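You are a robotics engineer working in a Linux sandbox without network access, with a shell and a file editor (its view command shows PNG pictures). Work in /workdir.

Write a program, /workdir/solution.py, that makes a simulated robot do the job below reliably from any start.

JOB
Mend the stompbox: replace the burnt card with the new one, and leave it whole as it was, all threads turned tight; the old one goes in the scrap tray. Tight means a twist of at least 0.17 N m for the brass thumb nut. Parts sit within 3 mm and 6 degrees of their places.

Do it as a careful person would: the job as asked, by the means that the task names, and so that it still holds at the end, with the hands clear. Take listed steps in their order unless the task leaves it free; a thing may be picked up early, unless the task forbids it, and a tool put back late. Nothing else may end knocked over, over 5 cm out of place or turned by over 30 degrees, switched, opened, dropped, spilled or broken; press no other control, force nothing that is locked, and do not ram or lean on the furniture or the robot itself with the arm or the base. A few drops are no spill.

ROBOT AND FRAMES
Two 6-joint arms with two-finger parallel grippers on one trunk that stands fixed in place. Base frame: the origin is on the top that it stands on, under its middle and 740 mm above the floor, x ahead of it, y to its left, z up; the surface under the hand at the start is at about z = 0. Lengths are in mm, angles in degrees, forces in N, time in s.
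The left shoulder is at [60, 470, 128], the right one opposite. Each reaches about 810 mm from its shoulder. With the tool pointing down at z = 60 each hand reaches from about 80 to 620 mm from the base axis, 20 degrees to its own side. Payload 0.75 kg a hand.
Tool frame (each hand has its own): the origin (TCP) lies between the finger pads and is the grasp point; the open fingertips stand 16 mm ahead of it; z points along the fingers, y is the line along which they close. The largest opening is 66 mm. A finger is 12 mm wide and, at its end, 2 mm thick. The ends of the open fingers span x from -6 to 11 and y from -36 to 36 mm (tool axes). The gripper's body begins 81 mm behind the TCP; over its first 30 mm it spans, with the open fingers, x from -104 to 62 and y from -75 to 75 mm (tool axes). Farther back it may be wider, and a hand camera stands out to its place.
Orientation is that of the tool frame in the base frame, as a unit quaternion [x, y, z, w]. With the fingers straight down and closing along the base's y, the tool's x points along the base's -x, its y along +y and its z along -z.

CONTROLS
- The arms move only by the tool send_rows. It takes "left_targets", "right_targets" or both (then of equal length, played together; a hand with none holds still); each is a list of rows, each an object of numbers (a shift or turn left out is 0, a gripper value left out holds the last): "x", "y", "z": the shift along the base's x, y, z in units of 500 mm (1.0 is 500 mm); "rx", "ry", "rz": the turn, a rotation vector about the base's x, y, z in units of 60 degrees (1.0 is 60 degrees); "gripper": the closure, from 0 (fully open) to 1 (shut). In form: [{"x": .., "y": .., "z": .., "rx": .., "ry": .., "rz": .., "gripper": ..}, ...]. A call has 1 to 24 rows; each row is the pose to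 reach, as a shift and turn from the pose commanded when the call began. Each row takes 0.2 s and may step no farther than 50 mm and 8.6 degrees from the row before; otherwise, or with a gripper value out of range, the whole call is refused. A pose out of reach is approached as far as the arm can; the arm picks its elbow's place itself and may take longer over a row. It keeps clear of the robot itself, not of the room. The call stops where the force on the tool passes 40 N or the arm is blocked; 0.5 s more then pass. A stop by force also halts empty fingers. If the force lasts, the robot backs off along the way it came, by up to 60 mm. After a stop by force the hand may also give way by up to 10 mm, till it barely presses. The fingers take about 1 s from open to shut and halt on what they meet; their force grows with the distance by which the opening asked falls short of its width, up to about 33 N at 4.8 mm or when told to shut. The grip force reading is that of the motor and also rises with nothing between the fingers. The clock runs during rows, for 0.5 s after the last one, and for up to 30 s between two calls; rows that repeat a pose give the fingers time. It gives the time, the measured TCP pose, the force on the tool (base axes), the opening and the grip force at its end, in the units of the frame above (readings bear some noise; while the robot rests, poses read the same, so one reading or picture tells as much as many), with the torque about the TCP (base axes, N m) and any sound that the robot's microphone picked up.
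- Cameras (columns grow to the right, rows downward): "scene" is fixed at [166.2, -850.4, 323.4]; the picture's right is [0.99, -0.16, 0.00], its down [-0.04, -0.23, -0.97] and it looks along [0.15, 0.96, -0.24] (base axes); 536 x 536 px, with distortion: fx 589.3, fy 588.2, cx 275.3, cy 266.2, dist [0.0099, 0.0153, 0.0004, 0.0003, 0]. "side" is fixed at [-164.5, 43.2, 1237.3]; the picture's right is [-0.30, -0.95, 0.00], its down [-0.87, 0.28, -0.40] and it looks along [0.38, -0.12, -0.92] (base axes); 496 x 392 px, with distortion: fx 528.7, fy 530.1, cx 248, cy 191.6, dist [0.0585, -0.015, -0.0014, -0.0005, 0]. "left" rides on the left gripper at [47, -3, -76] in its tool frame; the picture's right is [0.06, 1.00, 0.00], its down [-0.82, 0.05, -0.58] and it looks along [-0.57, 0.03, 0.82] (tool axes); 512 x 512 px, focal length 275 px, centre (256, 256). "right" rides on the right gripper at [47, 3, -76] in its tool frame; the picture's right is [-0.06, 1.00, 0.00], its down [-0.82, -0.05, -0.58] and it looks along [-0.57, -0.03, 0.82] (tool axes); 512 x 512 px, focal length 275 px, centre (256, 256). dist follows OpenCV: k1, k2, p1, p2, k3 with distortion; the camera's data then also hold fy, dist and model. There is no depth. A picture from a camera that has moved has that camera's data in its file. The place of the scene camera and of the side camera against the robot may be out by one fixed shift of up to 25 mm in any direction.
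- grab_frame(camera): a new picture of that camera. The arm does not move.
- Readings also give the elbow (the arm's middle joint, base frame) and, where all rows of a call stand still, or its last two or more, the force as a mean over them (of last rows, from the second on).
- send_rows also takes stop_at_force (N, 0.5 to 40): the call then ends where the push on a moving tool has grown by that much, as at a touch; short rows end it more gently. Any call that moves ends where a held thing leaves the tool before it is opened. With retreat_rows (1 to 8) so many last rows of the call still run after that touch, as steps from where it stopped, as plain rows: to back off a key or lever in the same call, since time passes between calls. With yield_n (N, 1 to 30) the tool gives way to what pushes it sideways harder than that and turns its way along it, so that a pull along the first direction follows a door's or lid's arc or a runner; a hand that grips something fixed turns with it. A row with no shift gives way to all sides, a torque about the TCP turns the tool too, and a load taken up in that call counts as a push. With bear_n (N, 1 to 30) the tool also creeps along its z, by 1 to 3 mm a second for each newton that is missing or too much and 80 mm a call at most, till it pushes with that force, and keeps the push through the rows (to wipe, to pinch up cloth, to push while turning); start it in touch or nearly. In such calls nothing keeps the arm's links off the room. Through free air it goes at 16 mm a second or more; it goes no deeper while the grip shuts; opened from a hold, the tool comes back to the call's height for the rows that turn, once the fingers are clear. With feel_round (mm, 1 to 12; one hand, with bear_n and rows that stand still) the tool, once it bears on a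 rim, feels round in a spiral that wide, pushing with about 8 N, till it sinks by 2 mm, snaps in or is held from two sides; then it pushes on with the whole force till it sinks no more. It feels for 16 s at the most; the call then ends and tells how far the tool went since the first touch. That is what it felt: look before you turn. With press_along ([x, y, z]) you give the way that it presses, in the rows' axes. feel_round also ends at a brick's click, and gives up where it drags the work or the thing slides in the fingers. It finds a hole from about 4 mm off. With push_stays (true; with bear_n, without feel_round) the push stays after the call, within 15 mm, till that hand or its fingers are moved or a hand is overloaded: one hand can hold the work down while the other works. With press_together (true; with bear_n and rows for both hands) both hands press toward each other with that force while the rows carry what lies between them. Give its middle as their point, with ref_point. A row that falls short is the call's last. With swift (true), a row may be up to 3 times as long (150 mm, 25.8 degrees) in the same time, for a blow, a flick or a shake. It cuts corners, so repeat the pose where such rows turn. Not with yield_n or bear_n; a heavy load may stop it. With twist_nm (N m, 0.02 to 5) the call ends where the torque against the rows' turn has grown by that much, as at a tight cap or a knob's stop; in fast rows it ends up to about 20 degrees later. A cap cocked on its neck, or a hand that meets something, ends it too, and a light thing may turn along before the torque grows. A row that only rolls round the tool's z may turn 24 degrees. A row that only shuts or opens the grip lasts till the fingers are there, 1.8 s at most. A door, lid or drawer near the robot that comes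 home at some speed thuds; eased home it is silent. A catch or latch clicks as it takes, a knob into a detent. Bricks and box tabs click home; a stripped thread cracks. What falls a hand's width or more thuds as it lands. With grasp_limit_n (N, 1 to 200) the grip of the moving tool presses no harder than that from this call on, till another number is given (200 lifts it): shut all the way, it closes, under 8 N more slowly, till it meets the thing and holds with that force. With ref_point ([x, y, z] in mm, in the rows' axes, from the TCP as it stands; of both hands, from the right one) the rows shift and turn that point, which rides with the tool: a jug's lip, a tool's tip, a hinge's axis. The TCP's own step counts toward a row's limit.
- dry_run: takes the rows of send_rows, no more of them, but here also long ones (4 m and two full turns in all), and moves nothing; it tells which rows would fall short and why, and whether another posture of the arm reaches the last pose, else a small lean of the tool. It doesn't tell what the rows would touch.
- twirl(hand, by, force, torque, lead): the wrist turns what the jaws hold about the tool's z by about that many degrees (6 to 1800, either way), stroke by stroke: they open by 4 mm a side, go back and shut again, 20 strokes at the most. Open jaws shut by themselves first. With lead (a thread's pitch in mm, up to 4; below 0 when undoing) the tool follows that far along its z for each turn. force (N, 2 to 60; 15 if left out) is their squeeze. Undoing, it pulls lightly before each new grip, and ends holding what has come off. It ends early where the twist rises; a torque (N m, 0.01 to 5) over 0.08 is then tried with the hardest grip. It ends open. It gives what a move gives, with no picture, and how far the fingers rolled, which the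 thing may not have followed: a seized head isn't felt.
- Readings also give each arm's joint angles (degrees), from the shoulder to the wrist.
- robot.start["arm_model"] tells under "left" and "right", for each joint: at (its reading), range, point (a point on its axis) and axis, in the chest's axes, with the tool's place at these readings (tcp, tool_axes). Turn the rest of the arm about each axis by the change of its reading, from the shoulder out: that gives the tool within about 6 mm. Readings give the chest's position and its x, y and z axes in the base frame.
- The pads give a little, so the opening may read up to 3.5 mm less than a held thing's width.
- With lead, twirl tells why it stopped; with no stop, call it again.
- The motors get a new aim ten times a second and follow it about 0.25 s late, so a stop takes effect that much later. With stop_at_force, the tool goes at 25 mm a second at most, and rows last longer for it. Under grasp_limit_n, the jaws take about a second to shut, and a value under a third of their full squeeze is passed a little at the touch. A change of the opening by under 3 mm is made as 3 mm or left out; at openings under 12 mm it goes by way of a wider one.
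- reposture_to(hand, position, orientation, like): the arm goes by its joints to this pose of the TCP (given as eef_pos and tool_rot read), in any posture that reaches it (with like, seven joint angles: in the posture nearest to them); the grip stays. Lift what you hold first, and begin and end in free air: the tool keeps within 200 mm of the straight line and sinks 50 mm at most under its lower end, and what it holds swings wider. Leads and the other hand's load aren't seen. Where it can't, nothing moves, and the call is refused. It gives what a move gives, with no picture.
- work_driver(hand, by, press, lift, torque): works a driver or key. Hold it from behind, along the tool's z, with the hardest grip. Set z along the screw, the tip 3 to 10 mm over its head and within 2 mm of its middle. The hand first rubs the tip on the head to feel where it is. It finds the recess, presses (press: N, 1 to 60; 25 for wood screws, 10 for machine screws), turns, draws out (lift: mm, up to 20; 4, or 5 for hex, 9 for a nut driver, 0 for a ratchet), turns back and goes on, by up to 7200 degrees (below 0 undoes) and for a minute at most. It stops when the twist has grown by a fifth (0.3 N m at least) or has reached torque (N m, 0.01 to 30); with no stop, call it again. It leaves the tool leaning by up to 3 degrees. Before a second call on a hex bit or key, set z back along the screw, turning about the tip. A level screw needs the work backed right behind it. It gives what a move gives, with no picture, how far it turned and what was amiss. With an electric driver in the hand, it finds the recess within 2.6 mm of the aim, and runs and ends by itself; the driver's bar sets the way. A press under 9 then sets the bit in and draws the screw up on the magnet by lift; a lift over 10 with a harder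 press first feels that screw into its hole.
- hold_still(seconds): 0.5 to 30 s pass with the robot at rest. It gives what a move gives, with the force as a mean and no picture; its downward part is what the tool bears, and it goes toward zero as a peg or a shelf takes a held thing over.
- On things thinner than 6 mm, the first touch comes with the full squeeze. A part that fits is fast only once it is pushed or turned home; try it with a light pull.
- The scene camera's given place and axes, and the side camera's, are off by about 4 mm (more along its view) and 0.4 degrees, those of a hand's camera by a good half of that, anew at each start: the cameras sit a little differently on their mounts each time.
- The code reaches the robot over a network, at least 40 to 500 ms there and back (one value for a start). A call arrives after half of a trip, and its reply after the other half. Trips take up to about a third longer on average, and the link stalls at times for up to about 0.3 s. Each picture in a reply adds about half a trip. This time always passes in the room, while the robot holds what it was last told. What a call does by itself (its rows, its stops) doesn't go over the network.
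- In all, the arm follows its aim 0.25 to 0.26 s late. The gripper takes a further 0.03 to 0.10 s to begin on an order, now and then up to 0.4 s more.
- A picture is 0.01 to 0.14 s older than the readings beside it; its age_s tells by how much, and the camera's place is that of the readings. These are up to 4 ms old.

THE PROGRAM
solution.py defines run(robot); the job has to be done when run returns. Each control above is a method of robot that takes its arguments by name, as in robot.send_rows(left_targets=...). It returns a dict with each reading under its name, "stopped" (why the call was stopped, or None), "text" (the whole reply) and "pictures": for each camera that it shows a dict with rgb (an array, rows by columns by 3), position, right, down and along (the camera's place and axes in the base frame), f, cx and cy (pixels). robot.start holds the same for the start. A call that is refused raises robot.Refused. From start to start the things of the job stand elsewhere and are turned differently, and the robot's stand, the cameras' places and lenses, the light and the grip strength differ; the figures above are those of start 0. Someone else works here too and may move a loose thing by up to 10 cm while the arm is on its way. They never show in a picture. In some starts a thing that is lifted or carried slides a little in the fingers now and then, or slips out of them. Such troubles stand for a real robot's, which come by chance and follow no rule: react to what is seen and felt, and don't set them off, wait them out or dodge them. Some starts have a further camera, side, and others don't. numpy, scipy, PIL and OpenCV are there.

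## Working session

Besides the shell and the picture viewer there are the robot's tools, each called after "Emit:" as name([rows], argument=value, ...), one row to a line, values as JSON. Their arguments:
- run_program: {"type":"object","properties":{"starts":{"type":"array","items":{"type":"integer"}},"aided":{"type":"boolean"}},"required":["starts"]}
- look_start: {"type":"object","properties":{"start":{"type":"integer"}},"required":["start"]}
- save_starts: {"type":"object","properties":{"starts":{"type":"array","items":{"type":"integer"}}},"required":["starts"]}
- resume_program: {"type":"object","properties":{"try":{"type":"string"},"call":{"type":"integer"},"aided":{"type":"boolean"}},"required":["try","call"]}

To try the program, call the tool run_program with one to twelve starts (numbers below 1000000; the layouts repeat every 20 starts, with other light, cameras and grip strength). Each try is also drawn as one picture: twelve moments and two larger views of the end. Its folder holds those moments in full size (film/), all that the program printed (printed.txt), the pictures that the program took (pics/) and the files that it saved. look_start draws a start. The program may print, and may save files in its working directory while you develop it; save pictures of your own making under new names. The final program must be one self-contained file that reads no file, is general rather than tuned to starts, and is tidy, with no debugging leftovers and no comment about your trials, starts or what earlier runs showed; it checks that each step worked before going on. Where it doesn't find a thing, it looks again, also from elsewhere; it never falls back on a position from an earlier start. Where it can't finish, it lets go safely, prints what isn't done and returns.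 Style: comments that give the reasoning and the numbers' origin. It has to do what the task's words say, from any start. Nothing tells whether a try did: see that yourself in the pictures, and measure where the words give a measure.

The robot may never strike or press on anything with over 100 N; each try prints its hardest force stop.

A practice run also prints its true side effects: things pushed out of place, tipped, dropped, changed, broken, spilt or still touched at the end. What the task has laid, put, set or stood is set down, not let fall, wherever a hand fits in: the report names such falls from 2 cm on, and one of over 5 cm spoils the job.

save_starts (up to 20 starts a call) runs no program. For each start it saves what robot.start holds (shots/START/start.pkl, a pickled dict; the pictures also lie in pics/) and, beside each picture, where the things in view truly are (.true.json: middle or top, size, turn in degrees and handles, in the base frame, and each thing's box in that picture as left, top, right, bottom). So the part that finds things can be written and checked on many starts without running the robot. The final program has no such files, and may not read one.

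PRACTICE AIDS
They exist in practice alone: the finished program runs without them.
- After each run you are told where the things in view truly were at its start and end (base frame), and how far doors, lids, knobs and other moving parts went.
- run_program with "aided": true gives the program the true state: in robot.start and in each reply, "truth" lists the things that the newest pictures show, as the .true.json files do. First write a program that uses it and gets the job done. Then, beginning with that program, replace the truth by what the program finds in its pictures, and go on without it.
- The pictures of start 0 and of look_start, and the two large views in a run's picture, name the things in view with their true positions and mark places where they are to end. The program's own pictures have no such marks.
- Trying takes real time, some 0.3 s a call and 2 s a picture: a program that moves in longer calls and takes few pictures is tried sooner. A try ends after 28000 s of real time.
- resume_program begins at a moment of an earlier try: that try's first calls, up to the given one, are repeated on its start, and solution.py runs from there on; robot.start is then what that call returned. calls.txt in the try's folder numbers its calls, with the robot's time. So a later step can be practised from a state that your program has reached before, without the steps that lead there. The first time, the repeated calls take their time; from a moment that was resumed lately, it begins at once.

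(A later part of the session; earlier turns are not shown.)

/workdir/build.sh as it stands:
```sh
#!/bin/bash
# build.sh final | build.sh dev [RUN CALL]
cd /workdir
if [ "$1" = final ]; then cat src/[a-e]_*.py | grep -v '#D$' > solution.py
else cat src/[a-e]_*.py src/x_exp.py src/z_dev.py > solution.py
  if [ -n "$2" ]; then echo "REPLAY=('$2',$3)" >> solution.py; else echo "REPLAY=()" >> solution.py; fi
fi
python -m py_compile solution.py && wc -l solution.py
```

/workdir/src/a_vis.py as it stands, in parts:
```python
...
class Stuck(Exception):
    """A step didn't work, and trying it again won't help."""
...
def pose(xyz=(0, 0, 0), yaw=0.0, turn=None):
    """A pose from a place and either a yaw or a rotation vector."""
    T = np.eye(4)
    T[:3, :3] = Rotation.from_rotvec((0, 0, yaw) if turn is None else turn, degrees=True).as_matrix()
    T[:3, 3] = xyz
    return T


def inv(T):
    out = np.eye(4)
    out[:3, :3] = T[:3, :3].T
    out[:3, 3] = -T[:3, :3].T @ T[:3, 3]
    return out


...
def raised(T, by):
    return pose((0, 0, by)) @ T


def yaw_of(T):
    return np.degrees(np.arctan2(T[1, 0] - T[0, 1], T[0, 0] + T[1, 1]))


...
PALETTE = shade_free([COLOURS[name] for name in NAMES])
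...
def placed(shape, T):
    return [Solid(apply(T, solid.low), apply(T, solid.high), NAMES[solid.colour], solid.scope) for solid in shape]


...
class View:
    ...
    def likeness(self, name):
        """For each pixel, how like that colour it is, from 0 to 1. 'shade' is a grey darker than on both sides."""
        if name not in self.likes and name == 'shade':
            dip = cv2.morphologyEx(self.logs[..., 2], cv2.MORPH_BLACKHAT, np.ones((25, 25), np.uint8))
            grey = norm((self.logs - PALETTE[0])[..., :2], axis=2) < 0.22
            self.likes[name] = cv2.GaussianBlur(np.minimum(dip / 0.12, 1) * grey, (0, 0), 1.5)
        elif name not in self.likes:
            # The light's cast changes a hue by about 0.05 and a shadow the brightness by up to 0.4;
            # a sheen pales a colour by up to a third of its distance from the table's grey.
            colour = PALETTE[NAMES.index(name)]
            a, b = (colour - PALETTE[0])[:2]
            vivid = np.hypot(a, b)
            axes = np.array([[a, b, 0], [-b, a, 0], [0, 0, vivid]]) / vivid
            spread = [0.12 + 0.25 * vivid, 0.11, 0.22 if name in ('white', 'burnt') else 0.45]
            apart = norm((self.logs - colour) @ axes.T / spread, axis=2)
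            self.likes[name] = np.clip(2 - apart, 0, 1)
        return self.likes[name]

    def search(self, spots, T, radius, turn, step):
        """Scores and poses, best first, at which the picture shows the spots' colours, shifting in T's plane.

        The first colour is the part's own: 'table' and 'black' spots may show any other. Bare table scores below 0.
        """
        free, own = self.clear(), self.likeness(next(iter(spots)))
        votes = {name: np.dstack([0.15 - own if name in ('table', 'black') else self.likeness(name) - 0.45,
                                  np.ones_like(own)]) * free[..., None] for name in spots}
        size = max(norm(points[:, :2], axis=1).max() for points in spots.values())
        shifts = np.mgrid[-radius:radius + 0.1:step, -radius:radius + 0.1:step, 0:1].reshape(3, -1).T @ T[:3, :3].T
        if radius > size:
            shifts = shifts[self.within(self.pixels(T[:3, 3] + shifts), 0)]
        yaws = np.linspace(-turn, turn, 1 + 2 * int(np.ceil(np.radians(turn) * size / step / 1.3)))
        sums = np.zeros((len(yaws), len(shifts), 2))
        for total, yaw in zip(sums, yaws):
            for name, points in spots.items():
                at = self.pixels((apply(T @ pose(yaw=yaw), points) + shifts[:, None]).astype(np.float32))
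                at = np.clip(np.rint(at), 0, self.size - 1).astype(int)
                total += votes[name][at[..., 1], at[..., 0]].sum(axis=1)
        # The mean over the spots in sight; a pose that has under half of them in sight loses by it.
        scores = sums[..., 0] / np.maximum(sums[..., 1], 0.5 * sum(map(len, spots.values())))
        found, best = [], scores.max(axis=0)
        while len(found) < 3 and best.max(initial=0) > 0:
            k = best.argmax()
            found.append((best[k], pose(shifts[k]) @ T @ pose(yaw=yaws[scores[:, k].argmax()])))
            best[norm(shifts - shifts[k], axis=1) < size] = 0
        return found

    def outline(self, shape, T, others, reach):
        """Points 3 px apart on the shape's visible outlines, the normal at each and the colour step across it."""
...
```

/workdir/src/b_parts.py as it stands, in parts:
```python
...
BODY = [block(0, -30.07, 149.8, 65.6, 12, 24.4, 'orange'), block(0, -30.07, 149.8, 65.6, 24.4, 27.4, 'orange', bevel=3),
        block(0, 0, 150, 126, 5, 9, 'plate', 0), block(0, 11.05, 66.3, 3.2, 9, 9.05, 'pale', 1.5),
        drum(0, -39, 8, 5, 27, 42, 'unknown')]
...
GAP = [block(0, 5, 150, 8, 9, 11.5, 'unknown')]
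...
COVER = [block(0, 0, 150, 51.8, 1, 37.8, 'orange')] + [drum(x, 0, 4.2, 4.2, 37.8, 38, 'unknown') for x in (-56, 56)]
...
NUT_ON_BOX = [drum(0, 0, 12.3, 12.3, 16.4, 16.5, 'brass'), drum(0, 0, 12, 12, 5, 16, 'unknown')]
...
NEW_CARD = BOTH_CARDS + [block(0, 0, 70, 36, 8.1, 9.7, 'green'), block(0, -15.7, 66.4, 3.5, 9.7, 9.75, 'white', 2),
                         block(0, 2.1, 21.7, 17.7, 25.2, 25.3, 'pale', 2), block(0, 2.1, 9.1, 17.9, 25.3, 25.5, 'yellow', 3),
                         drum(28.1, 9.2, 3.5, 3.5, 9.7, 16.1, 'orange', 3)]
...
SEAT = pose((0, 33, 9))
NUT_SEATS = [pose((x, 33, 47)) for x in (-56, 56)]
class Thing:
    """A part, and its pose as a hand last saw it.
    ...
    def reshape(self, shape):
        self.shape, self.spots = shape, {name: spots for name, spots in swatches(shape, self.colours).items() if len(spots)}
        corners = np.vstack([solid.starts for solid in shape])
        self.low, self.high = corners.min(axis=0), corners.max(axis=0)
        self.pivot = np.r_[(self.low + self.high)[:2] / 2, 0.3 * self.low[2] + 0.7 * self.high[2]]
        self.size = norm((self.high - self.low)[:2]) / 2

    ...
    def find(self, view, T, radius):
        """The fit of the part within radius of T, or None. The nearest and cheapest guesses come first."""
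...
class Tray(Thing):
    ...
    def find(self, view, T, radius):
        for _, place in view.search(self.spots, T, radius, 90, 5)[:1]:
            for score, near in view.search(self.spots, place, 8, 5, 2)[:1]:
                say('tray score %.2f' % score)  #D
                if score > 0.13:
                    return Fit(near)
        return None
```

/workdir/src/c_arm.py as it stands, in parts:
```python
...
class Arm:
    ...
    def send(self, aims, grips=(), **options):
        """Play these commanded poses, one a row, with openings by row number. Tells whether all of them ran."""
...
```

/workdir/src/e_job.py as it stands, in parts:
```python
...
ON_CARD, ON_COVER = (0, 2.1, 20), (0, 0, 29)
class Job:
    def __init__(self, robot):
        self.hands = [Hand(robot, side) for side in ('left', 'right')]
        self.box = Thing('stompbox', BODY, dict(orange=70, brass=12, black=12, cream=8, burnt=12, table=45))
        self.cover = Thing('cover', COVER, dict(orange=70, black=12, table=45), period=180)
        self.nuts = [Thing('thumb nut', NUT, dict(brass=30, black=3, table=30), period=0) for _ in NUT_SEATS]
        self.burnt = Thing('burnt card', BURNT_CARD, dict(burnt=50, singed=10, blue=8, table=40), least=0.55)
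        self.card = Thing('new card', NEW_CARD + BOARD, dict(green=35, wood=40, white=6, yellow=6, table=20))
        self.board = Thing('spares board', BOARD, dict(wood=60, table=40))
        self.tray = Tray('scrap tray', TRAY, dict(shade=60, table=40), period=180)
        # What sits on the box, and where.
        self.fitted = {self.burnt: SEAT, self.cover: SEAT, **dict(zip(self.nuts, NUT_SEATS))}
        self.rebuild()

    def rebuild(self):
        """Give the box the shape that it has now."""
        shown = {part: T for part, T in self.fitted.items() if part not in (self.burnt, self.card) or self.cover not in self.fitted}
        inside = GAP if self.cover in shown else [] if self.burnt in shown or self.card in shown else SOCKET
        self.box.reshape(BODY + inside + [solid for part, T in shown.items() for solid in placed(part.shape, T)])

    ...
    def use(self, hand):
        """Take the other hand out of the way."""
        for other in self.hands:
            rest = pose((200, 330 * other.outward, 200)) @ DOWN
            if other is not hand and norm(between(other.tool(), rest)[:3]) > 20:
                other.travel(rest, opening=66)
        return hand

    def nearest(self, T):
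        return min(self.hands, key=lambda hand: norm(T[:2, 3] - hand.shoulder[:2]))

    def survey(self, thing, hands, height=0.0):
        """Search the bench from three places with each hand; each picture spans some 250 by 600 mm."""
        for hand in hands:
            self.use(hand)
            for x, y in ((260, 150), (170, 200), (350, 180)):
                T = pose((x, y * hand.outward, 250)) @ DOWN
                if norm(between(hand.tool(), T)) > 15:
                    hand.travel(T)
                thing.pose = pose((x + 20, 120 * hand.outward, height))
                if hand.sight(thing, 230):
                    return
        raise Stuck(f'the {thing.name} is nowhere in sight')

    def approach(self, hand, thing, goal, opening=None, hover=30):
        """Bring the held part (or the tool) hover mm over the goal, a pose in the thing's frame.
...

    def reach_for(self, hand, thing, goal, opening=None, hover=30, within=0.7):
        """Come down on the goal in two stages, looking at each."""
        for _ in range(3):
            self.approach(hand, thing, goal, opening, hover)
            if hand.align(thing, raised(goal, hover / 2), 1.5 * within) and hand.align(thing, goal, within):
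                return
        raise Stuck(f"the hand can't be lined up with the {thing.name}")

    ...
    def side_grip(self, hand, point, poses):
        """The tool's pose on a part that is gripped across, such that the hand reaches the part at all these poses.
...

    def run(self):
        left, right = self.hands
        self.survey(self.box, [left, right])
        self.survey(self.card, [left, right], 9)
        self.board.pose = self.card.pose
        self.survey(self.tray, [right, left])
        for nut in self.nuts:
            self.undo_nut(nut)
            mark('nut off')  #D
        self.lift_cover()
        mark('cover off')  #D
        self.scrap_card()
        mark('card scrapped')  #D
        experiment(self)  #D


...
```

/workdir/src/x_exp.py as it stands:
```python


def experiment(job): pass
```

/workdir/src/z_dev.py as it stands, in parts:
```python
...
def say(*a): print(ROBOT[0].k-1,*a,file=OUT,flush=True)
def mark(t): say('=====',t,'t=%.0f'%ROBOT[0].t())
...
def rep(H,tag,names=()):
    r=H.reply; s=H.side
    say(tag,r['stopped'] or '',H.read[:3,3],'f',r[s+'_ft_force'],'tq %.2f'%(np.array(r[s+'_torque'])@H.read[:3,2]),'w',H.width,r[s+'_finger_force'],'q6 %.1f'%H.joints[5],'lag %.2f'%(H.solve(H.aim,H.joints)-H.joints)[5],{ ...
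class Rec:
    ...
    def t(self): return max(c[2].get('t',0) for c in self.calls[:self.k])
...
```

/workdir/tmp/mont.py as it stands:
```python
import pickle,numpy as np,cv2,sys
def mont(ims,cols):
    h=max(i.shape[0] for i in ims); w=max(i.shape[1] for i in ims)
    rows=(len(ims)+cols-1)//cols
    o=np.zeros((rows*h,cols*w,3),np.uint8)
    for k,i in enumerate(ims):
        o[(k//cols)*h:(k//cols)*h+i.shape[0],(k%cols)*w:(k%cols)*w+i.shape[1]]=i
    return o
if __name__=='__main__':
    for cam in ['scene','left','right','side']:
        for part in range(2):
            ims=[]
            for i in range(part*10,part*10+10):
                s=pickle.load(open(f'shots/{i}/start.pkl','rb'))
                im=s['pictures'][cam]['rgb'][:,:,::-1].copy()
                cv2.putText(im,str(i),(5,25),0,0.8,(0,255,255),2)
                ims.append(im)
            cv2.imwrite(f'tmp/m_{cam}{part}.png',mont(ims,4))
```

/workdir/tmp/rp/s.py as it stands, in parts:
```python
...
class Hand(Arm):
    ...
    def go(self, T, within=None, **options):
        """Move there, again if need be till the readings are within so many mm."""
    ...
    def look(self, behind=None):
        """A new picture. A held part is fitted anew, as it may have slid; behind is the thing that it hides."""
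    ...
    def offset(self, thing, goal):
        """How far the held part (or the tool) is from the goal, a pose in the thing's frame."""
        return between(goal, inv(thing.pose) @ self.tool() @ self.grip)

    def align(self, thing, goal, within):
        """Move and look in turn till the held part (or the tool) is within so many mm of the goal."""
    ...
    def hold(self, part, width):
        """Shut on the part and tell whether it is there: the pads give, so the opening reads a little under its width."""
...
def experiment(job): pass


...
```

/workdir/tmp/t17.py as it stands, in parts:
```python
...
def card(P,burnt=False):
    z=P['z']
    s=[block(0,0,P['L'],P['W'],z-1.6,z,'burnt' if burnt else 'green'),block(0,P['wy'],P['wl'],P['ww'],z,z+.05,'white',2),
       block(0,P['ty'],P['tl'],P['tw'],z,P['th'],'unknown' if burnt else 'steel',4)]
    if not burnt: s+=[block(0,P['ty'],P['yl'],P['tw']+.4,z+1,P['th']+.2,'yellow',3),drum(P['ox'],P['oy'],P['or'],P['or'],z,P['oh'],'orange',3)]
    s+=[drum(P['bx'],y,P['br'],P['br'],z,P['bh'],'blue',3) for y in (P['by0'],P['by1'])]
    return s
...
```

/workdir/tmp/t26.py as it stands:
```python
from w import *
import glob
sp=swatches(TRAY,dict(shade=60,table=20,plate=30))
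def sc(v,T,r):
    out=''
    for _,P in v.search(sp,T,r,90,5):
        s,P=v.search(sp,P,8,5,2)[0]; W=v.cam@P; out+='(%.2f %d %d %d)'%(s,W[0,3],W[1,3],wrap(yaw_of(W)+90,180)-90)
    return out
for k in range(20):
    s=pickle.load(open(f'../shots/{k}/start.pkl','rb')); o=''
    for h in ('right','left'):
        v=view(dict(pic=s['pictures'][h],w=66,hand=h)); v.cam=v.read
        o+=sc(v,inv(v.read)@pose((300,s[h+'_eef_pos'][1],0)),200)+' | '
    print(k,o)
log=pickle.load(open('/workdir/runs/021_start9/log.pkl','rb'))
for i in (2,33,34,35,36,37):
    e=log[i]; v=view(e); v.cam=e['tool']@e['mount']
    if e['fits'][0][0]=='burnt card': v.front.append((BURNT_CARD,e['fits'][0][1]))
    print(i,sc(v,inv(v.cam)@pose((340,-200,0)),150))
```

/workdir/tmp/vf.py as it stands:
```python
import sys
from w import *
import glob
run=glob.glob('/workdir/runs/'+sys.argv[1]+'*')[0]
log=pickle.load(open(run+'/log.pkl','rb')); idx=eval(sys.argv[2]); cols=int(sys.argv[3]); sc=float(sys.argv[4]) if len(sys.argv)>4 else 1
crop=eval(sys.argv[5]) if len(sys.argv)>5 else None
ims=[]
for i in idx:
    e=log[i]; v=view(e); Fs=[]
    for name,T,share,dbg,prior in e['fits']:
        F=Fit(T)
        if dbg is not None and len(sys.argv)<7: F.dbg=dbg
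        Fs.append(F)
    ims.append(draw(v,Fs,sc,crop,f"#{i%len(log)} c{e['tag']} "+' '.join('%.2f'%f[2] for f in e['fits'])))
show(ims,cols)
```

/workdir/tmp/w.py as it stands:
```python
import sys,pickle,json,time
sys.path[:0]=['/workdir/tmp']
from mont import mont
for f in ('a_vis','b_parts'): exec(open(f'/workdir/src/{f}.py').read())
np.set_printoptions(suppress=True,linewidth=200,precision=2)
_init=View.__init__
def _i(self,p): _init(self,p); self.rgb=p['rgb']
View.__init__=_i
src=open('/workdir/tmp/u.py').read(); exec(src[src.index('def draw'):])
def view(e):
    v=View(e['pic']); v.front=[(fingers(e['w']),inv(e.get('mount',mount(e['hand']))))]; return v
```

View /workdir/tmp/v.png

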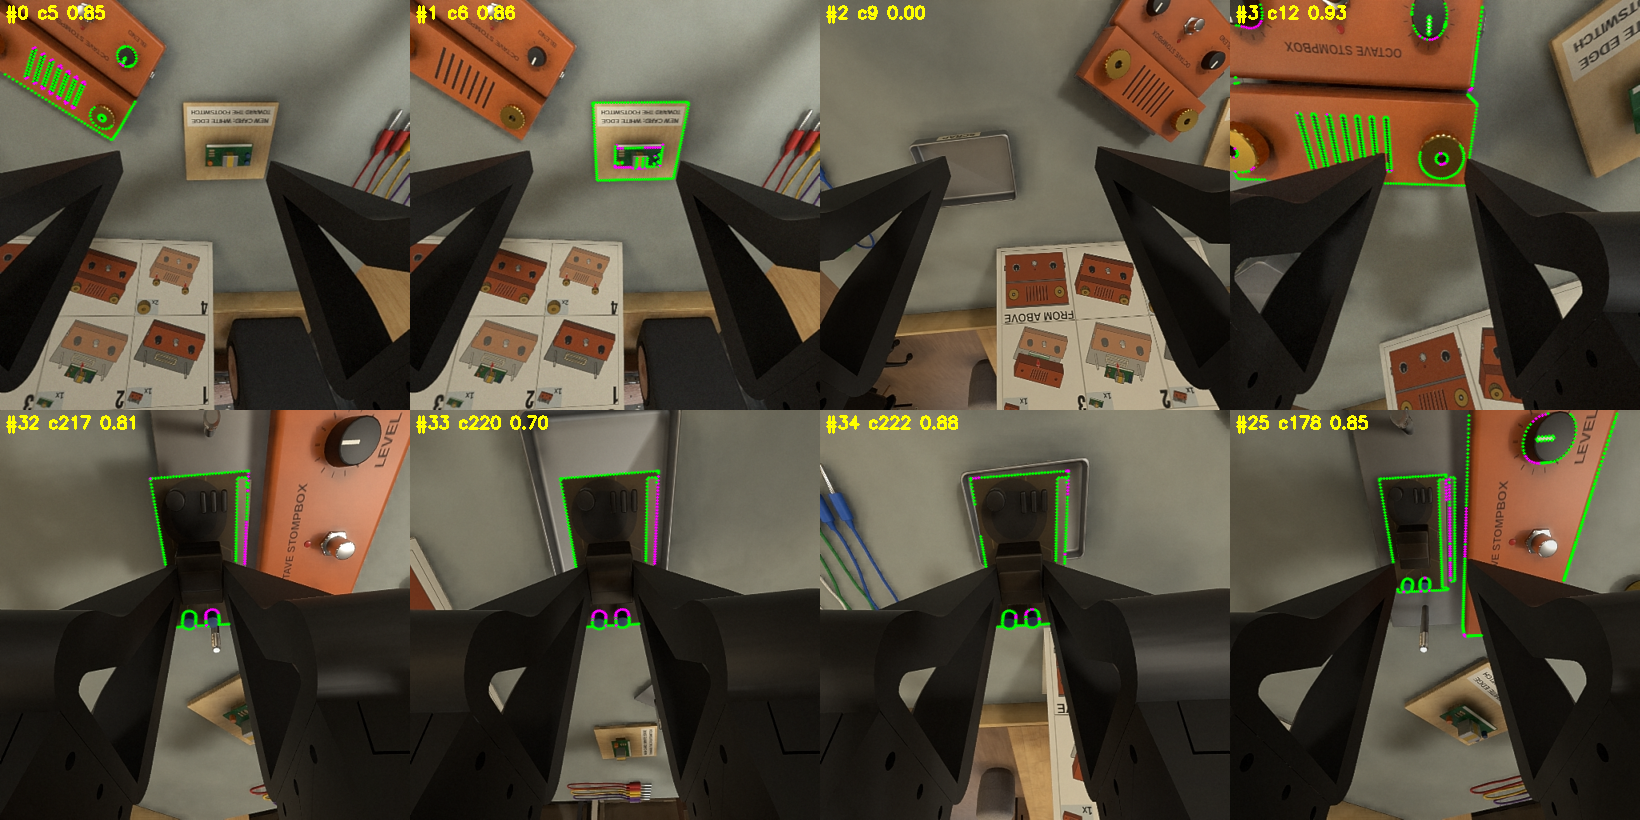

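```bash
cd /workdir; git init -q 2>/dev/null; printf 'runs/\nshots/\ntmp/\nstart0/\n__pycache__/\n*.png\n' > .gitignore; git add src build.sh .gitignore >/dev/null; git -c user.name=x -c user.email=x@x commit -qm "disassembly" ; python - <<'E'
p='src/e_job.py'; s=open(p).read()
s=s.replace("dict(brass=30, black=3, table=30)","dict(brass=30, table=30)")
s=s.replace("""        self.box.reshape(BODY + inside + [solid for part, T in shown.items() for solid in placed(part.shape, T)])""",
"""        shapes = [placed(NUT_ON_BOX if part in self.nuts else part.shape, T) for part, T in shown.items()]
        self.box.reshape(sum(shapes, BODY + inside))""")
s=s.replace("hover=30, within=0.7):","hover=30, within=1.1):")
s=s.replace("""    def run(self):
        left, right = self.hands""","""    # ------------------------------------------------------------ putting together

    def pick(self, hand, part, tool, opening, width):
        self.reach_for(hand, part, tool, opening=opening, hover=44)
        if not hand.hold(part, width):
            raise Stuck(f"the {part.name} isn't between the fingers")
        hand.go(raised(hand.tool(), 20), step=5)

    def fit_card(self):
        hand = self.use(self.nearest(self.card.pose))
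        tool = self.side_grip(hand, ON_CARD, [self.card.pose, self.box.pose @ SEAT])
        self.pick(hand, self.card, tool, 32, 17.7)
        self.card.reshape(NEW_CARD)
        hand.look()
        self.approach(hand, self.box, SEAT, hover=55)
        hand.align(self.box, raised(SEAT, 25), 1.0)
        hand.align(self.box, raised(SEAT, 11), 0.6)
        mark('over socket')  #D

    def run(self):
        left, right = self.hands""")
s=s.replace("""        experiment(self)  #D""","""        self.fit_card()
        experiment(self)  #D""")
open(p,'w').write(s)
E
./build.sh dev
```

```text
1047 solution.pybash: git: command not found
bash: git: command not found
```

Emit:
run_program(starts=[9], aided=true)

```text
start 9: the program ran to its end; ended at 32 s after 16 calls; force stops 0; side effects: none; picture: runs/022_start9/film.png
truly, at the start (base frame, mm): stompbox middle [239.0, 29.0, 29.0], turned -125.0 degrees; stompbox cover middle [266.0, 10.0, 28.0], turned -125.0 degrees; new card middle [360.0, 213.0, 22.0], turned -87.0 degrees; brass thumb nut middle [299.0, 55.0, 55.0], turned -125.0 degrees; brass thumb nut middle [234.0, -36.0, 55.0], turned -125.0 degrees; scrap tray top [360.0, -227.0, 4.0], turned -89.0 degrees; spares board middle [348.0, 212.0, 8.0], turned -87.0 degrees; scrap tray middle [360.0, -227.0, 13.0], turned -89.0 degrees; stompbox leaflet middle [649.0, -9.0, 133.0], turned -93.0 degrees; red synth plug middle [320.0, 455.0, 7.0], turned -90.0 degrees; blue synth plug middle [320.0, -456.0, 7.0], turned -90.0 degrees; red synth plug middle [320.0, 480.0, 7.0], turned -90.0 degrees; blue synth plug middle [320.0, -481.0, 7.0], turned -90.0 degrees; red synth lead middle [436.0, 468.0, 2.0]; blue synth lead middle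 [436.0, -468.0, 2.0]; yellow synth plug middle [320.0, 502.0, 7.0], turned -90.0 degrees
truly, at the end (base frame, mm): stompbox middle [239.0, 29.0, 29.0], turned -125.0 degrees; stompbox cover middle [266.0, 10.0, 28.0], turned -125.0 degrees; new card middle [360.0, 213.0, 22.0], turned -87.0 degrees; brass thumb nut middle [299.0, 55.0, 55.0], turned -125.0 degrees; brass thumb nut middle [234.0, -36.0, 55.0], turned -125.0 degrees; scrap tray top [360.0, -227.0, 4.0], turned -89.0 degrees; scrap tray middle [360.0, -227.0, 13.0], turned -89.0 degrees; red synth plug middle [320.0, 455.0, 7.0], turned -90.0 degrees; red synth plug middle [320.0, 480.0, 7.0], turned -90.0 degrees; spares board middle [348.0, 212.0, 8.0], turned -87.0 degrees; yellow synth plug middle [320.0, 502.0, 7.0], turned -90.0 degrees; yellow synth plug middle [320.0, 526.0, 7.0], turned -90.0 degrees; purple synth plug middle [320.0, 548.0, 7.0], turned -90.0 degrees; purple synth plug middle [320.0, 572.0, 7.0], turned -90.0 degrees; red synth lead middle [436.0, 468.0, 2.0]; yellow synth lead middle [436.0, 514.0, 2.0]
Traceback (most recent call last):
  File "solution.py", line 1042, in run
    try: _run(ROBOT[0])
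         ~~~~^^^^^^^^^^
  File "solution.py", line 999, in run
    Job(robot).run()
    ~~~~~~~~~~~~~~^^
  File "solution.py", line 983, in run
    self.survey(self.box, [left, right])
    ~~~~~~~~~~~^^^^^^^^^^^^^^^^^^^^^^^^^
  File "solution.py", line 817, in survey
    raise Stuck(f'the {thing.name} is nowhere in sight')
<run_path>.Stuck: the stompbox is nowhere in sight
```

```bash
cd /workdir; cut -c1-200 runs/022_start9/log.txt | head -20; cd tmp; cat > t30.py <<'E'
from w import *
log=pickle.load(open('/workdir/runs/022_start9/log.pkl','rb'))
shape=BODY+GAP+placed(COVER,SEAT)+sum([placed(NUT_ON_BOX,T) for T in NUT_SEATS],[])
box=Thing('stompbox',shape,dict(orange=70, brass=12, black=12, cream=8, burnt=12, table=45))
print({k:len(v) for k,v in box.spots.items()},box.size)
ims=[]
for e in log[:3]:
    v=view(e); cam=e['tool']@e['mount']
    T=inv(cam)@pose((280,120,0))
    for s,P in v.search(box.spots,T,230,180,10):
        print('%.2f'%s,(cam@P)[:3,3],yaw_of(cam@P))
    F=box.find(v,T,230); print(F and F.share)
E
python t30.py
```

```text
1 left mount [-0.01  4.27  1.36] 0.96875
2 right mount [-2.62  0.69  0.79] 1.0
5 NOT FOUND stompbox 230
7 NOT FOUND stompbox 230
9 NOT FOUND stompbox 230
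12 NOT FOUND stompbox 230
14 NOT FOUND stompbox 230
16 NOT FOUND stompbox 230
16 Traceback (most recent call last):
  File "solution.py", line 1042, in run
    try: _run(ROBOT[0])
         ~~~~^^^^^^^^^^
  File "solution.py", line 999, in run
    Job(robot).run()
    ~~~~~~~~~~~~~~^^
  File "solution.py", line 983, in run
    self.survey(self.box, [left, right])
    ~~~~~~~~~~~^^^^^^^^^^^^^^^^^^^^^^^^^
  File "solution.py", line 817, in survey
    raise Stuck(f'the {thing.name} is nowhere in sight')
{'orange': 70, 'brass': 12, 'black': 12, 'table': 45} 97.94896630388705
0.23 [200.  10.   0.] 93.60000000000004
0.09 [250. -80.   0.] 172.8
0.05 [420. -50.   0.] -28.799999999999983
None
0.30 [200. -30.  -0.] 151.2
0.09 [300. -60.  -0.] -158.4
0.04 [410. -60.  -0.] 64.80000000000003
None
0.11 [280. -30.  -0.] -64.8
0.04 [510. -40.   0.] 115.19999999999999
0.00 [500. 350.   0.] 79.19999999999999
None
```

```bash
cd /workdir; python - <<'E'
p='src/a_vis.py'; s=open(p).read()
old=s[s.index("        # The mean over the spots in sight; a pose"):s.index("        return found\n\n    def outline")]
new="""        found, best = [], sums[..., 0].max(axis=0)
        while len(found) < 3 and best.max(initial=0) > 0:
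            k = best.argmax()
            j = sums[:, k, 0].argmax()
            # The score is the mean over the spots in sight, reckoned as half of them at least.
            found.append((best[k] / max(sums[j, k, 1], sum(map(len, spots.values())) / 2), pose(shifts[k]) @ T @ pose(yaw=yaws[j])))
            best[norm(shifts - shifts[k], axis=1) < size] = 0
"""
s=s.replace(old,new); open(p,'w').write(s)
E
cd tmp; python t30.py; sed -i 's/dict(shade=60,table=20,plate=30)/dict(shade=60,table=40)/' t26.py; python t26.py
```

```text
{'orange': 70, 'brass': 12, 'black': 12, 'table': 45} 97.94896630388705
0.22 [230.  10.   0.] -122.40000000000002
0.08 [ 240. -100.    0.] 136.8
0.06 [180. 100.   0.] -14.400000000000007
0.8509803921568627
0.27 [210. -10.  -0.] 144.0
0.09 [300. -60.  -0.] -158.4
0.04 [410. -60.  -0.] 64.80000000000003
None
0.11 [280. -30.  -0.] -64.8
0.04 [510. -40.   0.] 115.19999999999999
0.00 [500. 350.   0.] 79.19999999999999
None
0 (0.19 374 -282 -74)(0.10 463 -191 -160)(0.10 250 -99 -44) | (0.12 338 159 -91)(0.12 475 -152 -153)(0.17 271 -69 -45) | 
1 (0.20 366 -197 -77)(0.07 475 -138 -173)(0.03 254 -230 -169) | (0.12 341 226 -93)(0.12 326 358 -96) | 
2 (0.22 323 -199 -71)(0.10 413 -114 -169)(0.09 217 -248 -157) | (0.07 299 221 -52)(0.06 388 120 -50)(0.04 333 1 -174) | 
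3 (0.24 250 -205 -160)(0.15 487 138 -3)(0.05 330 -90 -65) | (0.04 255 272 -78)(0.03 363 353 -168)(0.02 475 -15 -84) | 
4 (0.19 316 -184 -92)(0.07 286 -304 -176)(0.04 276 -57 -87) | (0.12 295 206 -92)(0.08 496 124 -97)(0.02 508 24 -78) | 
5 (0.18 354 -216 -92)(0.06 391 -351 -89)(0.03 478 -147 -160) | (0.11 338 222 -97)(0.05 240 269 -86)(0.05 260 131 -22) | 
6 (0.18 305 -221 -116)(0.07 412 -142 -150)(0.10 249 -341 -118) | (0.13 306 215 -79)(0.06 288 91 -167)(0.04 419 265 -165) | 
7 (0.25 262 -190 -54)(0.09 490 145 -2)(0.03 249 -69 -165) | (0.16 275 258 -87)(0.05 484 169 -97)(0.02 499 51 -44) | 
8 (0.19 304 -154 -78)(0.05 396 -43 -179)(0.07 190 -176 -170) | (0.17 296 267 -109)(0.07 198 314 -19)(0.05 243 160 -50) | 
9 (0.20 354 -237 -88)(0.08 244 -237 -173)(0.03 474 55 -102) | (0.16 337 187 -87)(0.13 250 19 -39)(0.08 354 -60 -36) | 
10 (0.19 285 -200 -80)(0.08 480 -273 -121)(0.07 275 -328 -89) | (0.14 283 224 -100)(0.07 236 100 -102)(0.03 500 -79 -58) | 
11 (0.22 310 -239 -96)(0.05 413 -163 -71)(0.11 198 -202 -14) | (0.08 303 161 -117)(0.03 250 245 -93)(0.06 475 -21 -159) | 
12 (0.20 351 -213 -103)(0.08 361 -20 -95)(0.06 423 -100 -105) | (0.14 337 153 -95)(0.05 237 210 -94)(0.03 267 -61 -53) | 
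13 (0.17 288 -232 -80)(0.14 495 -317 -18)(0.11 406 13 -101) | (0.09 274 193 -165)(0.06 416 -63 -110)(0.03 227 330 -80) | 
14 (0.18 302 -213 -99)(0.08 426 -218 -27)(0.03 494 -136 -91) | (0.04 319 225 -86)(0.10 253 40 -163)(0.04 487 14 -115) | 
15 (0.19 307 -208 -92)(0.09 354 -302 -131)(0.08 241 -286 -28) | (0.10 297 247 -100)(0.08 203 350 -80)(0.05 224 161 -28) | 
16 (0.24 328 -190 -70)(0.05 432 -119 -168)(0.10 224 -241 -161) | (0.08 283 211 -90)(0.03 228 113 -16)(0.05 212 -6 -89) | 
17 (0.19 295 -212 -92)(0.10 266 -332 -174)(0.02 405 -228 -6) | (0.20 274 219 -95)(0.06 490 -4 -104)(0.03 270 351 -93) | 
18 (0.19 317 -236 -69)(0.09 241 -330 -73)(0.06 498 -270 -10) | (0.12 255 -17 -139)(0.06 296 219 -78)(0.05 266 110 -2) | 
19 (0.31 291 -211 -93)(0.17 269 -67 -108)(0.08 503 -159 -104) | (0.18 316 204 -118)(0.17 389 -99 -99)(0.13 280 -67 -10) | 
2 (0.17 357 -235 -87)(0.05 332 -103 -93)(0.02 195 -111 -6)
33 (0.25 367 -231 -88)(0.11 249 -247 -1)(0.09 464 -262 -88)
34 (0.19 366 -239 -84)(0.05 471 -237 -30)(0.05 267 -218 -3)
35 (0.15 317 -69 -122)(0.09 466 -175 -96)(0.08 354 -224 -78)
36 (0.17 341 -220 -179)(0.11 307 -56 -32)(0.10 235 -154 -125)
37 (0.21 364 -231 -91)(0.14 481 -260 -11)(0.05 253 -224 -76)
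```

```bash
cd /workdir; python - <<'E'
p='src/a_vis.py'; s=open(p).read()
s=s.replace("""            grey = norm((self.logs - PALETTE[0])[..., :2], axis=2) < 0.22
            self.likes[name] = cv2.GaussianBlur(np.minimum(dip / 0.12, 1) * grey, (0, 0), 1.5)""",
"""            vivid = cv2.dilate(norm((self.logs - PALETTE[0])[..., :2], axis=2), np.ones((15, 15), np.uint8))
            self.likes[name] = cv2.GaussianBlur(np.minimum(dip / 0.12, 1) * (vivid < 0.25), (0, 0), 1.5)""")
open(p,'w').write(s)
E
cd tmp; python t26.py
```

```text
0 (0.19 374 -282 -74)(0.10 463 -191 -160)(0.07 260 -304 -164) | (0.12 475 -152 -153)(0.04 302 -155 -45)(0.02 477 -63 -88) | 
1 (0.20 366 -197 -77)(0.07 475 -138 -173)(0.03 254 -230 -169) | (0.02 320 363 -91) | 
2 (0.22 323 -199 -71)(0.10 413 -114 -169)(0.09 217 -248 -157) | (0.04 477 -42 -130)(0.03 334 -1 -180) | 
3 (0.24 250 -205 -160)(0.14 486 139 -4)(0.05 501 -189 -5) | (0.02 496 -16 -26) | 
4 (0.19 316 -184 -92)(0.07 286 -304 -176)(0.03 279 -57 -88) | (0.09 491 122 -99)(0.01 496 22 -79)(0.00 504 436 -146) | 
5 (0.18 354 -216 -92)(0.03 478 -147 -160)(0.03 506 35 -114) | (0.14 337 220 -97)(0.05 240 269 -86)(0.05 260 131 -22) | 
6 (0.18 305 -221 -116)(0.10 249 -341 -118)(0.02 428 -268 -44) | (0.02 507 -106 -116) | 
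7 (0.25 262 -190 -54)(0.09 490 145 -2)(0.03 249 -69 -165) | (0.06 488 171 -99)(0.02 499 51 -44) | 
8 (0.19 304 -154 -78)(0.07 190 -176 -170)(0.02 396 -51 -176) | (0.06 197 315 -17)(0.01 500 -24 -26) | 
9 (0.20 354 -237 -88)(0.08 244 -237 -173)(0.03 474 55 -102) | (0.06 467 -21 -75)(0.03 337 187 -87)(0.03 343 -59 -122) | 
10 (0.19 285 -200 -80)(0.08 480 -273 -121)(0.07 275 -328 -89) | (0.01 489 -73 -83) | 
11 (0.22 310 -239 -96)(0.11 198 -202 -14)(0.04 411 -156 -174) | (0.02 242 248 -99)(0.01 273 113 -129)(0.01 495 -78 -61) | 
12 (0.20 351 -213 -103)(0.07 452 -270 -30)(0.04 417 -97 -109) | (0.04 347 153 -93)(0.05 236 211 -93) | 
13 (0.17 288 -232 -80)(0.14 495 -317 -18)(0.04 177 -239 -171) | (0.02 485 -13 -114) | 
14 (0.18 302 -213 -99)(0.08 426 -218 -27)(0.01 497 -133 -93) | (0.02 494 -75 -110) | 
15 (0.19 307 -208 -92)(0.09 354 -302 -131)(0.08 241 -286 -28) | (0.06 202 352 -80)(0.02 506 -38 -28) | 
16 (0.24 328 -190 -70)(0.05 432 -119 -168)(0.10 224 -241 -161) | (0.01 495 -6 -23) | 
17 (0.19 295 -212 -92)(0.10 266 -332 -174)(0.02 405 -228 -6) | (0.06 490 -4 -104) | 
18 (0.19 317 -236 -69)(0.09 241 -330 -73)(0.06 498 -270 -10) | (0.02 496 -51 -27)(0.03 355 -64 -162) | 
19 (0.31 291 -211 -93)(0.15 275 -75 -97)(0.09 503 -154 -90) | (0.12 408 -112 -11)(0.06 240 287 -102)(0.05 281 -69 -15) | 
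2 (0.17 357 -235 -87)(0.04 335 -104 -96)
33 (0.25 367 -231 -88)(0.11 249 -247 -1)(0.09 464 -262 -88)
34 (0.17 386 -240 -88)(0.05 275 -249 -156)(0.04 475 -179 -1)
35 (0.15 317 -69 -122)(0.09 466 -181 -92)(0.08 354 -224 -78)
36 (0.17 341 -220 -179)(0.11 307 -56 -32)(0.06 475 -258 -12)
37 (0.16 358 -232 -86)(0.12 483 -259 -11)(0.06 253 -224 -76)
```

```bash
cd /workdir; python - <<'E'
p='src/e_job.py'; s=open(p).read()
s=s.replace("for x, y in ((260, 150), (170, 200), (350, 180)):","for x, y in ((260, 130), (170, 150), (350, 130), (260, 260)):")
open(p,'w').write(s)
E
./build.sh dev
```

```text
1047 solution.py
```

Emit:
run_program(starts=[9], aided=true)

```text
start 9: the program ran to its end; ended at 438 s after 235 calls; force stops 0; side effects: pd card is still touched; picture: runs/023_start9/film.png
truly, at the start (base frame, mm): stompbox middle [239.0, 29.0, 29.0], turned -125.0 degrees; stompbox cover middle [266.0, 10.0, 28.0], turned -125.0 degrees; new card middle [360.0, 213.0, 22.0], turned -87.0 degrees; brass thumb nut middle [299.0, 55.0, 55.0], turned -125.0 degrees; brass thumb nut middle [234.0, -36.0, 55.0], turned -125.0 degrees; scrap tray top [360.0, -227.0, 4.0], turned -89.0 degrees; spares board middle [348.0, 212.0, 8.0], turned -87.0 degrees; scrap tray middle [360.0, -227.0, 13.0], turned -89.0 degrees; stompbox leaflet middle [649.0, -9.0, 133.0], turned -93.0 degrees; red synth plug middle [320.0, 455.0, 7.0], turned -90.0 degrees; blue synth plug middle [320.0, -456.0, 7.0], turned -90.0 degrees; red synth plug middle [320.0, 480.0, 7.0], turned -90.0 degrees; blue synth plug middle [320.0, -481.0, 7.0], turned -90.0 degrees; red synth lead middle [436.0, 468.0, 2.0]; blue synth lead middle [436.0, -468.0, 2.0]; yellow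 synth plug middle [320.0, 502.0, 7.0], turned -90.0 degrees
truly, at the end (base frame, mm): stompbox middle [241.0, 34.0, 29.0], turned -127.0 degrees; stompbox cover middle [79.0, 213.0, 19.0], turned -127.0 degrees; new card middle [268.0, 13.0, 33.0], turned -127.0 degrees; brass thumb nut middle [158.0, 152.0, 9.0], turned 10.0 degrees; brass thumb nut middle [175.0, -110.0, 9.0], turned -108.0 degrees; burnt card middle [366.0, -228.0, 17.0], turned -94.0 degrees; scrap tray top [360.0, -227.0, 4.0], turned -89.0 degrees; spares board middle [348.0, 212.0, 8.0], turned -87.0 degrees; scrap tray middle [360.0, -227.0, 13.0], turned -89.0 degrees; blue synth plug middle [320.0, -456.0, 7.0], turned -90.0 degrees; blue synth plug middle [320.0, -481.0, 7.0], turned -90.0 degrees; green synth plug middle [320.0, -502.0, 7.0], turned -90.0 degrees; green synth plug middle [320.0, -527.0, 7.0], turned -90.0 degrees; white synth plug middle [320.0, -548.0, 7.0], turned -90.0 degrees; white synth plug middle [320.0, -573.0, 7.0], turned -90.0 degrees; blue synth lead middle [436.0, -468.0, 2.0]
```

```bash
cd /workdir; grep -v "lower\|stroke" runs/023_start9/log.txt | cut -c1-200 | tail -62; cd tmp; python vf.py 023 "range(-8,0)" 4 0.8
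```

```text
119 NOT FOUND stompbox 30
124   #17 held cover 0.99 808 moved [-0.14  0.02  0.12  0.04 -0.15  0.04] at [ 4.42 -0.05 38.02] sd [0.06 0.04 0.08 0.27 0.09 0.06]
139   #18 l saw cover 1.00 627 at [ 69.18 209.21   2.72] -123.8 moved [ 0.58 -0.36 -0.24 -0.36] lean [3.31 2.  ] spare 312
139 ===== cover off t=296
141 side grip right 0 0.20499359319956853
144   #19 r saw stompbox 0.89 476 at [244.49  19.64   1.55] -124.4 moved [-2.11 11.09 -2.6  -0.74] lean [ 0.71 -2.77] spare 55
149   #20 r saw stompbox 0.81 404 at [244.03  19.34   1.45] -124.3 moved [ 0.57 -0.17 -0.11  0.02] lean [ 0.59 -2.73] spare 60
149    align [ 1.83 -1.59  0.31 -0.11 -0.07 -0.31]
153   #21 r saw stompbox 0.82 384 at [244.16  19.56   1.51] -124.4 moved [-0.26 -0.03  0.06 -0.03] lean [ 0.6  -2.79] spare 59
153    align [ 0.51 -0.91 -0.4  -0.14 -0.06 -0.11]
155   #22 r saw stompbox 0.77 313 at [243.72  19.5    1.47] -124.3 moved [ 0.3  -0.32 -0.03  0.05] lean [ 0.8  -2.71] spare 64
155    align [-0.61 -0.8   0.3  -0.07 -0.05  0.01]
156 hold burnt card 16.7
157 pry 4  [276.1   1.6  38.9] f [6.0, 10.8, -0.7] tq -0.09 w 16.7 32.8 q6 7.8 lag -0.07  
158 pry 8  [277.    1.2  38.7] f [5.7, 9.0, -1.0] tq -0.11 w 16.7 32.7 q6 5.3 lag -0.29  
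159 pry 12  [277.9   0.5  38.4] f [4.0, 7.7, -1.1] tq -0.13 w 16.7 33.5 q6 2.2 lag 0.04  
160 pry 16  [278.8   0.4  37.9] f [6.3, 9.8, -0.6] tq -0.25 w 16.7 33.2 q6 -0.9 lag 0.19  
161 pry 20  [279.2   1.5  38.7] f [4.0, 7.2, -2.3] tq -0.01 w 16.7 32.7 q6 -3.3 lag -0.30  
162 pry 24  [281.8   0.7  40. ] f [4.1, 3.6, -3.7] tq -0.07 w 16.9 32.7 q6 -6.4 lag -0.11  
163 HEARD pop
163 pry 28  [280.5   3.9  46.9] f [1.1, 2.7, 0.1] tq -0.00 w 16.9 32.8 q6 -9.0 lag -0.49 {'heard': 'pop'} 
166   #23 held burnt card 0.78 157 moved [ 0.45 -0.55  0.04  0.74  0.29 -0.2 ] at [ 3.94  1.75 28.99] sd [0.12 0.23 0.29 1.19 0.5  0.22]
166   #23 r saw stompbox 0.67 143 at [253.21  36.     0.81] -125.2 moved [-19.01  -1.42  -0.66  -0.91] lean [ 0.71 -2.73] spare 54
169   #24 held burnt card 0.69 142 moved [ 0.01 -0.01  0.1   0.16 -0.    0.04] at [ 3.95  1.74 29.09] sd [0.11 0.23 0.27 1.17 0.48 0.23]
169 tray score 0.27
169   #24 r saw scrap tray 0.00 0 at [ 366.93 -235.74    0.  ] -92.5 moved [-3.   12.    0.   -3.75] lean [ 0.71 -2.73] spare 160
172   #25 held burnt card 0.69 143 moved [ 0.04 -0.08 -0.12  0.21  0.18  0.11] at [ 3.99  1.66 28.97] sd [0.24 0.3  0.51 1.47 1.25 0.24]
186   #26 r saw burnt card 0.88 199 at [ 367.97 -233.01    4.85] -92.4 moved [-1.06  0.04  0.03 -0.18] lean [ 0.92 -2.85] spare 182
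186 ===== card scrapped t=365
188 side grip left 0 1.2192279188927837
191   #27 l saw new card 0.91 425 at [355.87 209.56  10.9 ] -84.6 moved [-4.36  8.95 10.68  1.89] lean [3.46 1.73] spare 190
196   #28 l saw new card 0.91 470 at [356.28 209.07  10.76] -84.4 moved [ 0.52  0.36 -0.14  0.16] lean [3.38 1.71] spare 191
196    align [ 0.41  0.59  0.1   0.08 -0.06  0.08]
200   #29 l saw new card 0.87 504 at [356.82 209.39  10.84] -84.2 moved [-0.27  0.57  0.08  0.22] lean [3.25 1.73] spare 198
200    align [ 0.54  0.42  1.33  0.1  -0.02  0.16]
201 hold new card 16.7
203   #30 held new card 0.80 265 moved [ 0.53 -0.5  -0.11 -0.58  0.16  0.07] at [ 4.23 -1.92 27.84] sd [0.09 0.09 0.17 0.5  0.29 0.21]
207   #31 held new card 0.82 276 moved [ 0.06  0.04 -0.12 -0.48 -0.08  0.02] at [ 4.29 -1.88 27.71] sd [0.08 0.1  0.19 0.54 0.33 0.2 ]
207 NOT FOUND stompbox 45
210   #32 held new card 0.80 258 moved [-0.05 -0.05  0.12  0.66  0.12  0.02] at [ 4.24 -1.93 27.83] sd [0.08 0.09 0.19 0.47 0.28 0.19]
210   #32 l saw stompbox 0.99 222 at [232.03  30.93   2.59] -126.3 moved [ 16.55 -14.83   1.79  -1.11] lean [3.68 1.7 ] spare 52
213   #33 held new card 0.81 269 moved [ 0.04  0.05 -0.06 -0.61 -0.16  0.02] at [ 4.28 -1.88 27.77] sd [0.09 0.1  0.19 0.53 0.33 0.21]
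213   #33 l saw stompbox 0.88 176 at [235.7   29.42   3.68] -124.9 moved [-0.62  3.62  1.09  1.38] lean [3.87 1.63] spare 80
218   #34 held new card 0.81 273 moved [ 0.03  0.02 -0.07 -0.1   0.12  0.02] at [ 4.32 -1.86 27.7 ] sd [0.08 0.11 0.18 0.56 0.32 0.2 ]
218   #34 l saw stompbox 0.68 100 at [236.25  28.9    3.79] -124.7 moved [0.25 0.57 0.12 0.21] lean [3.93 1.56] spare 83
218    align [ 0.75 -0.78 -0.01 -0.34  0.18  0.26]
222   #35 held new card 0.81 273 moved [ 0.01  0.01 -0.    0.03  0.02 -0.03] at [ 4.33 -1.85 27.7 ] sd [0.08 0.11 0.18 0.58 0.32 0.2 ]
222   #35 l saw stompbox 0.63 87 at [235.99  29.08   3.37] -124.9 moved [ 0.02 -0.45 -0.43 -0.21] lean [3.95 1.49] spare 83
222    align [-1.08  0.5  -0.23  0.09  0.18 -0.2 ]
225   #36 held new card 0.82 277 moved [ 0.01 -0.01 -0.03  0.04  0.01 -0.01] at [ 4.34 -1.86 27.67] sd [0.09 0.11 0.18 0.59 0.31 0.2 ]
225   #36 l saw stompbox 0.64 87 at [236.41  28.82   3.95] -124.7 moved [-0.07  0.38  0.58  0.21] lean [4.   1.49] spare 82
225    align [-0.45  0.99  0.44  0.1   0.14  0.2 ]
230   #37 held new card 0.82 276 moved [ 0.   -0.01  0.01 -0.   -0.    0.03] at [ 4.34 -1.87 27.67] sd [0.09 0.1  0.18 0.56 0.33 0.21]
230   #37 l saw stompbox 0.63 86 at [235.81  28.96   3.32] -125.0 moved [ 0.31 -0.61 -0.62 -0.21] lean [4.01 1.44] spare 82
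230    align [-1.27  1.06 -1.31  0.08  0.2  -0.12]
233   #38 held new card 0.81 273 moved [-0.01  0.01  0.01 -0.06 -0.01 -0.03] at [ 4.34 -1.86 27.68] sd [0.09 0.11 0.19 0.57 0.32 0.2 ]
233   #38 l saw stompbox 0.64 90 at [236.27  28.88   3.62] -124.9 moved [-0.22  0.33  0.29  0.09] lean [4.01 1.43] spare 82
233    align [ 0.36  0.66  0.09  0.01 -0.12  0.17]
235   #39 held new card 0.89 272 moved [ 0.02  0.06 -0.04 -0.08  0.05  0.02] at [ 4.36 -1.81 27.64] sd [0.09 0.11 0.19 0.58 0.32 0.22]
235 NOT FOUND stompbox 30
235 ===== over socket t=438
235 ===== end cpu 15 t=438
```

View /workdir/tmp/v.png

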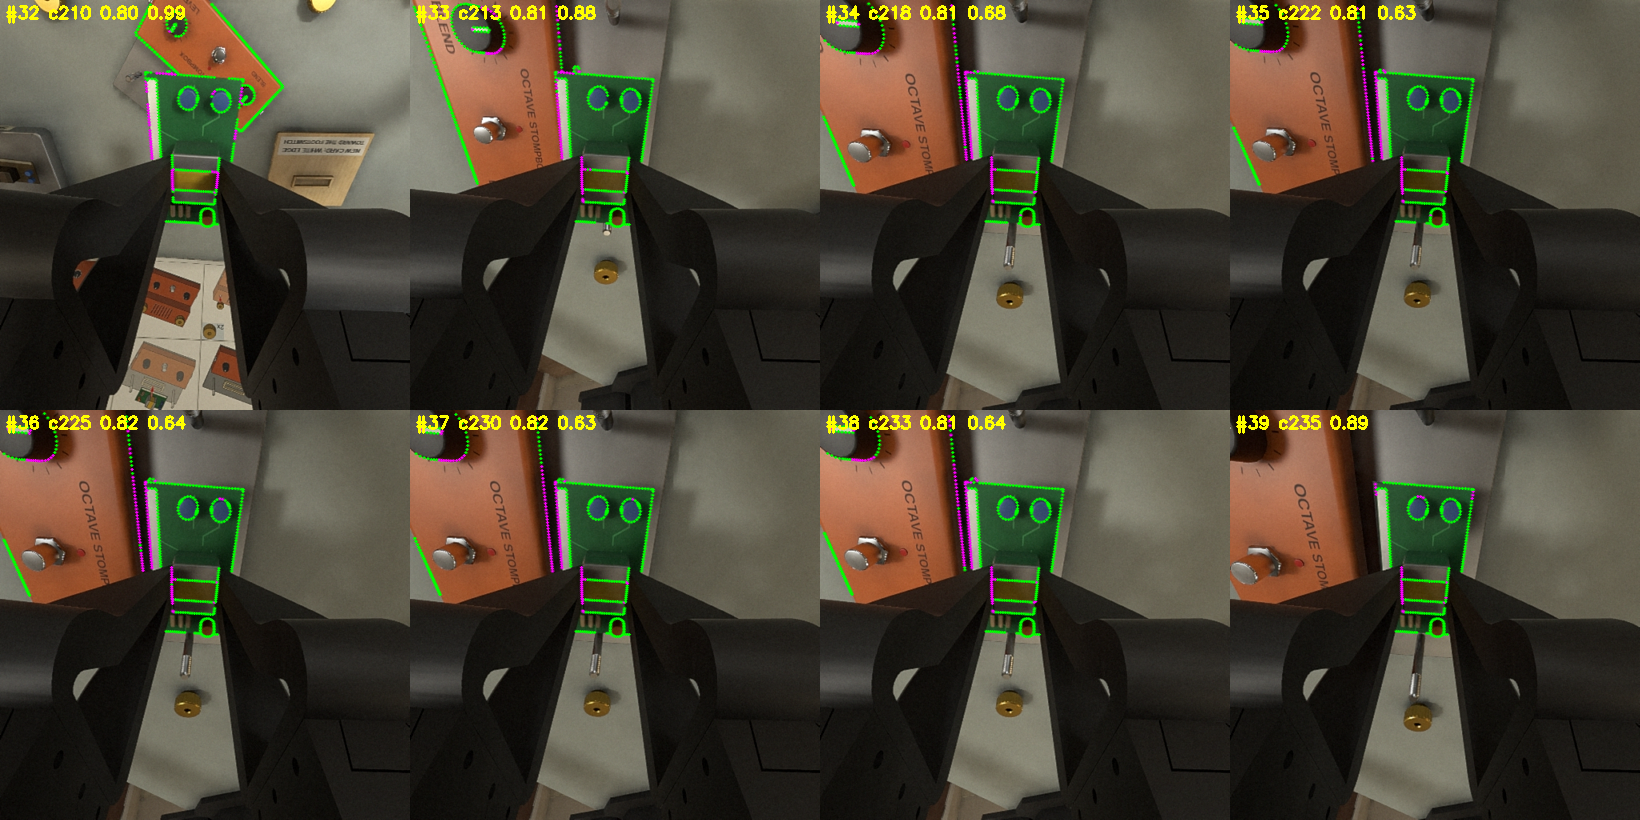

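```bash
cd /workdir; cat > src/x_exp.py <<'E'


def experiment(job):
    H=job.hands[0]
    say('offset',H.offset(job.box,SEAT)); rep(H,'before',('new card','stompbox'))
    H.send([H.aim]*3,bear_n=15,feel_round=3)
    say(H.reply['text'][:900]); rep(H,'felt',('new card','stompbox'))
    say('offset',H.offset(job.box,SEAT))
    H.look(); H.robot.grab_frame(camera='scene')
    say([t for t in ROBOT[0].calls[-1][2]['truth'] if t['name'] in ('new card','stompbox')])
E
./build.sh dev 023_start9 235
```

```text
1054 solution.py
```

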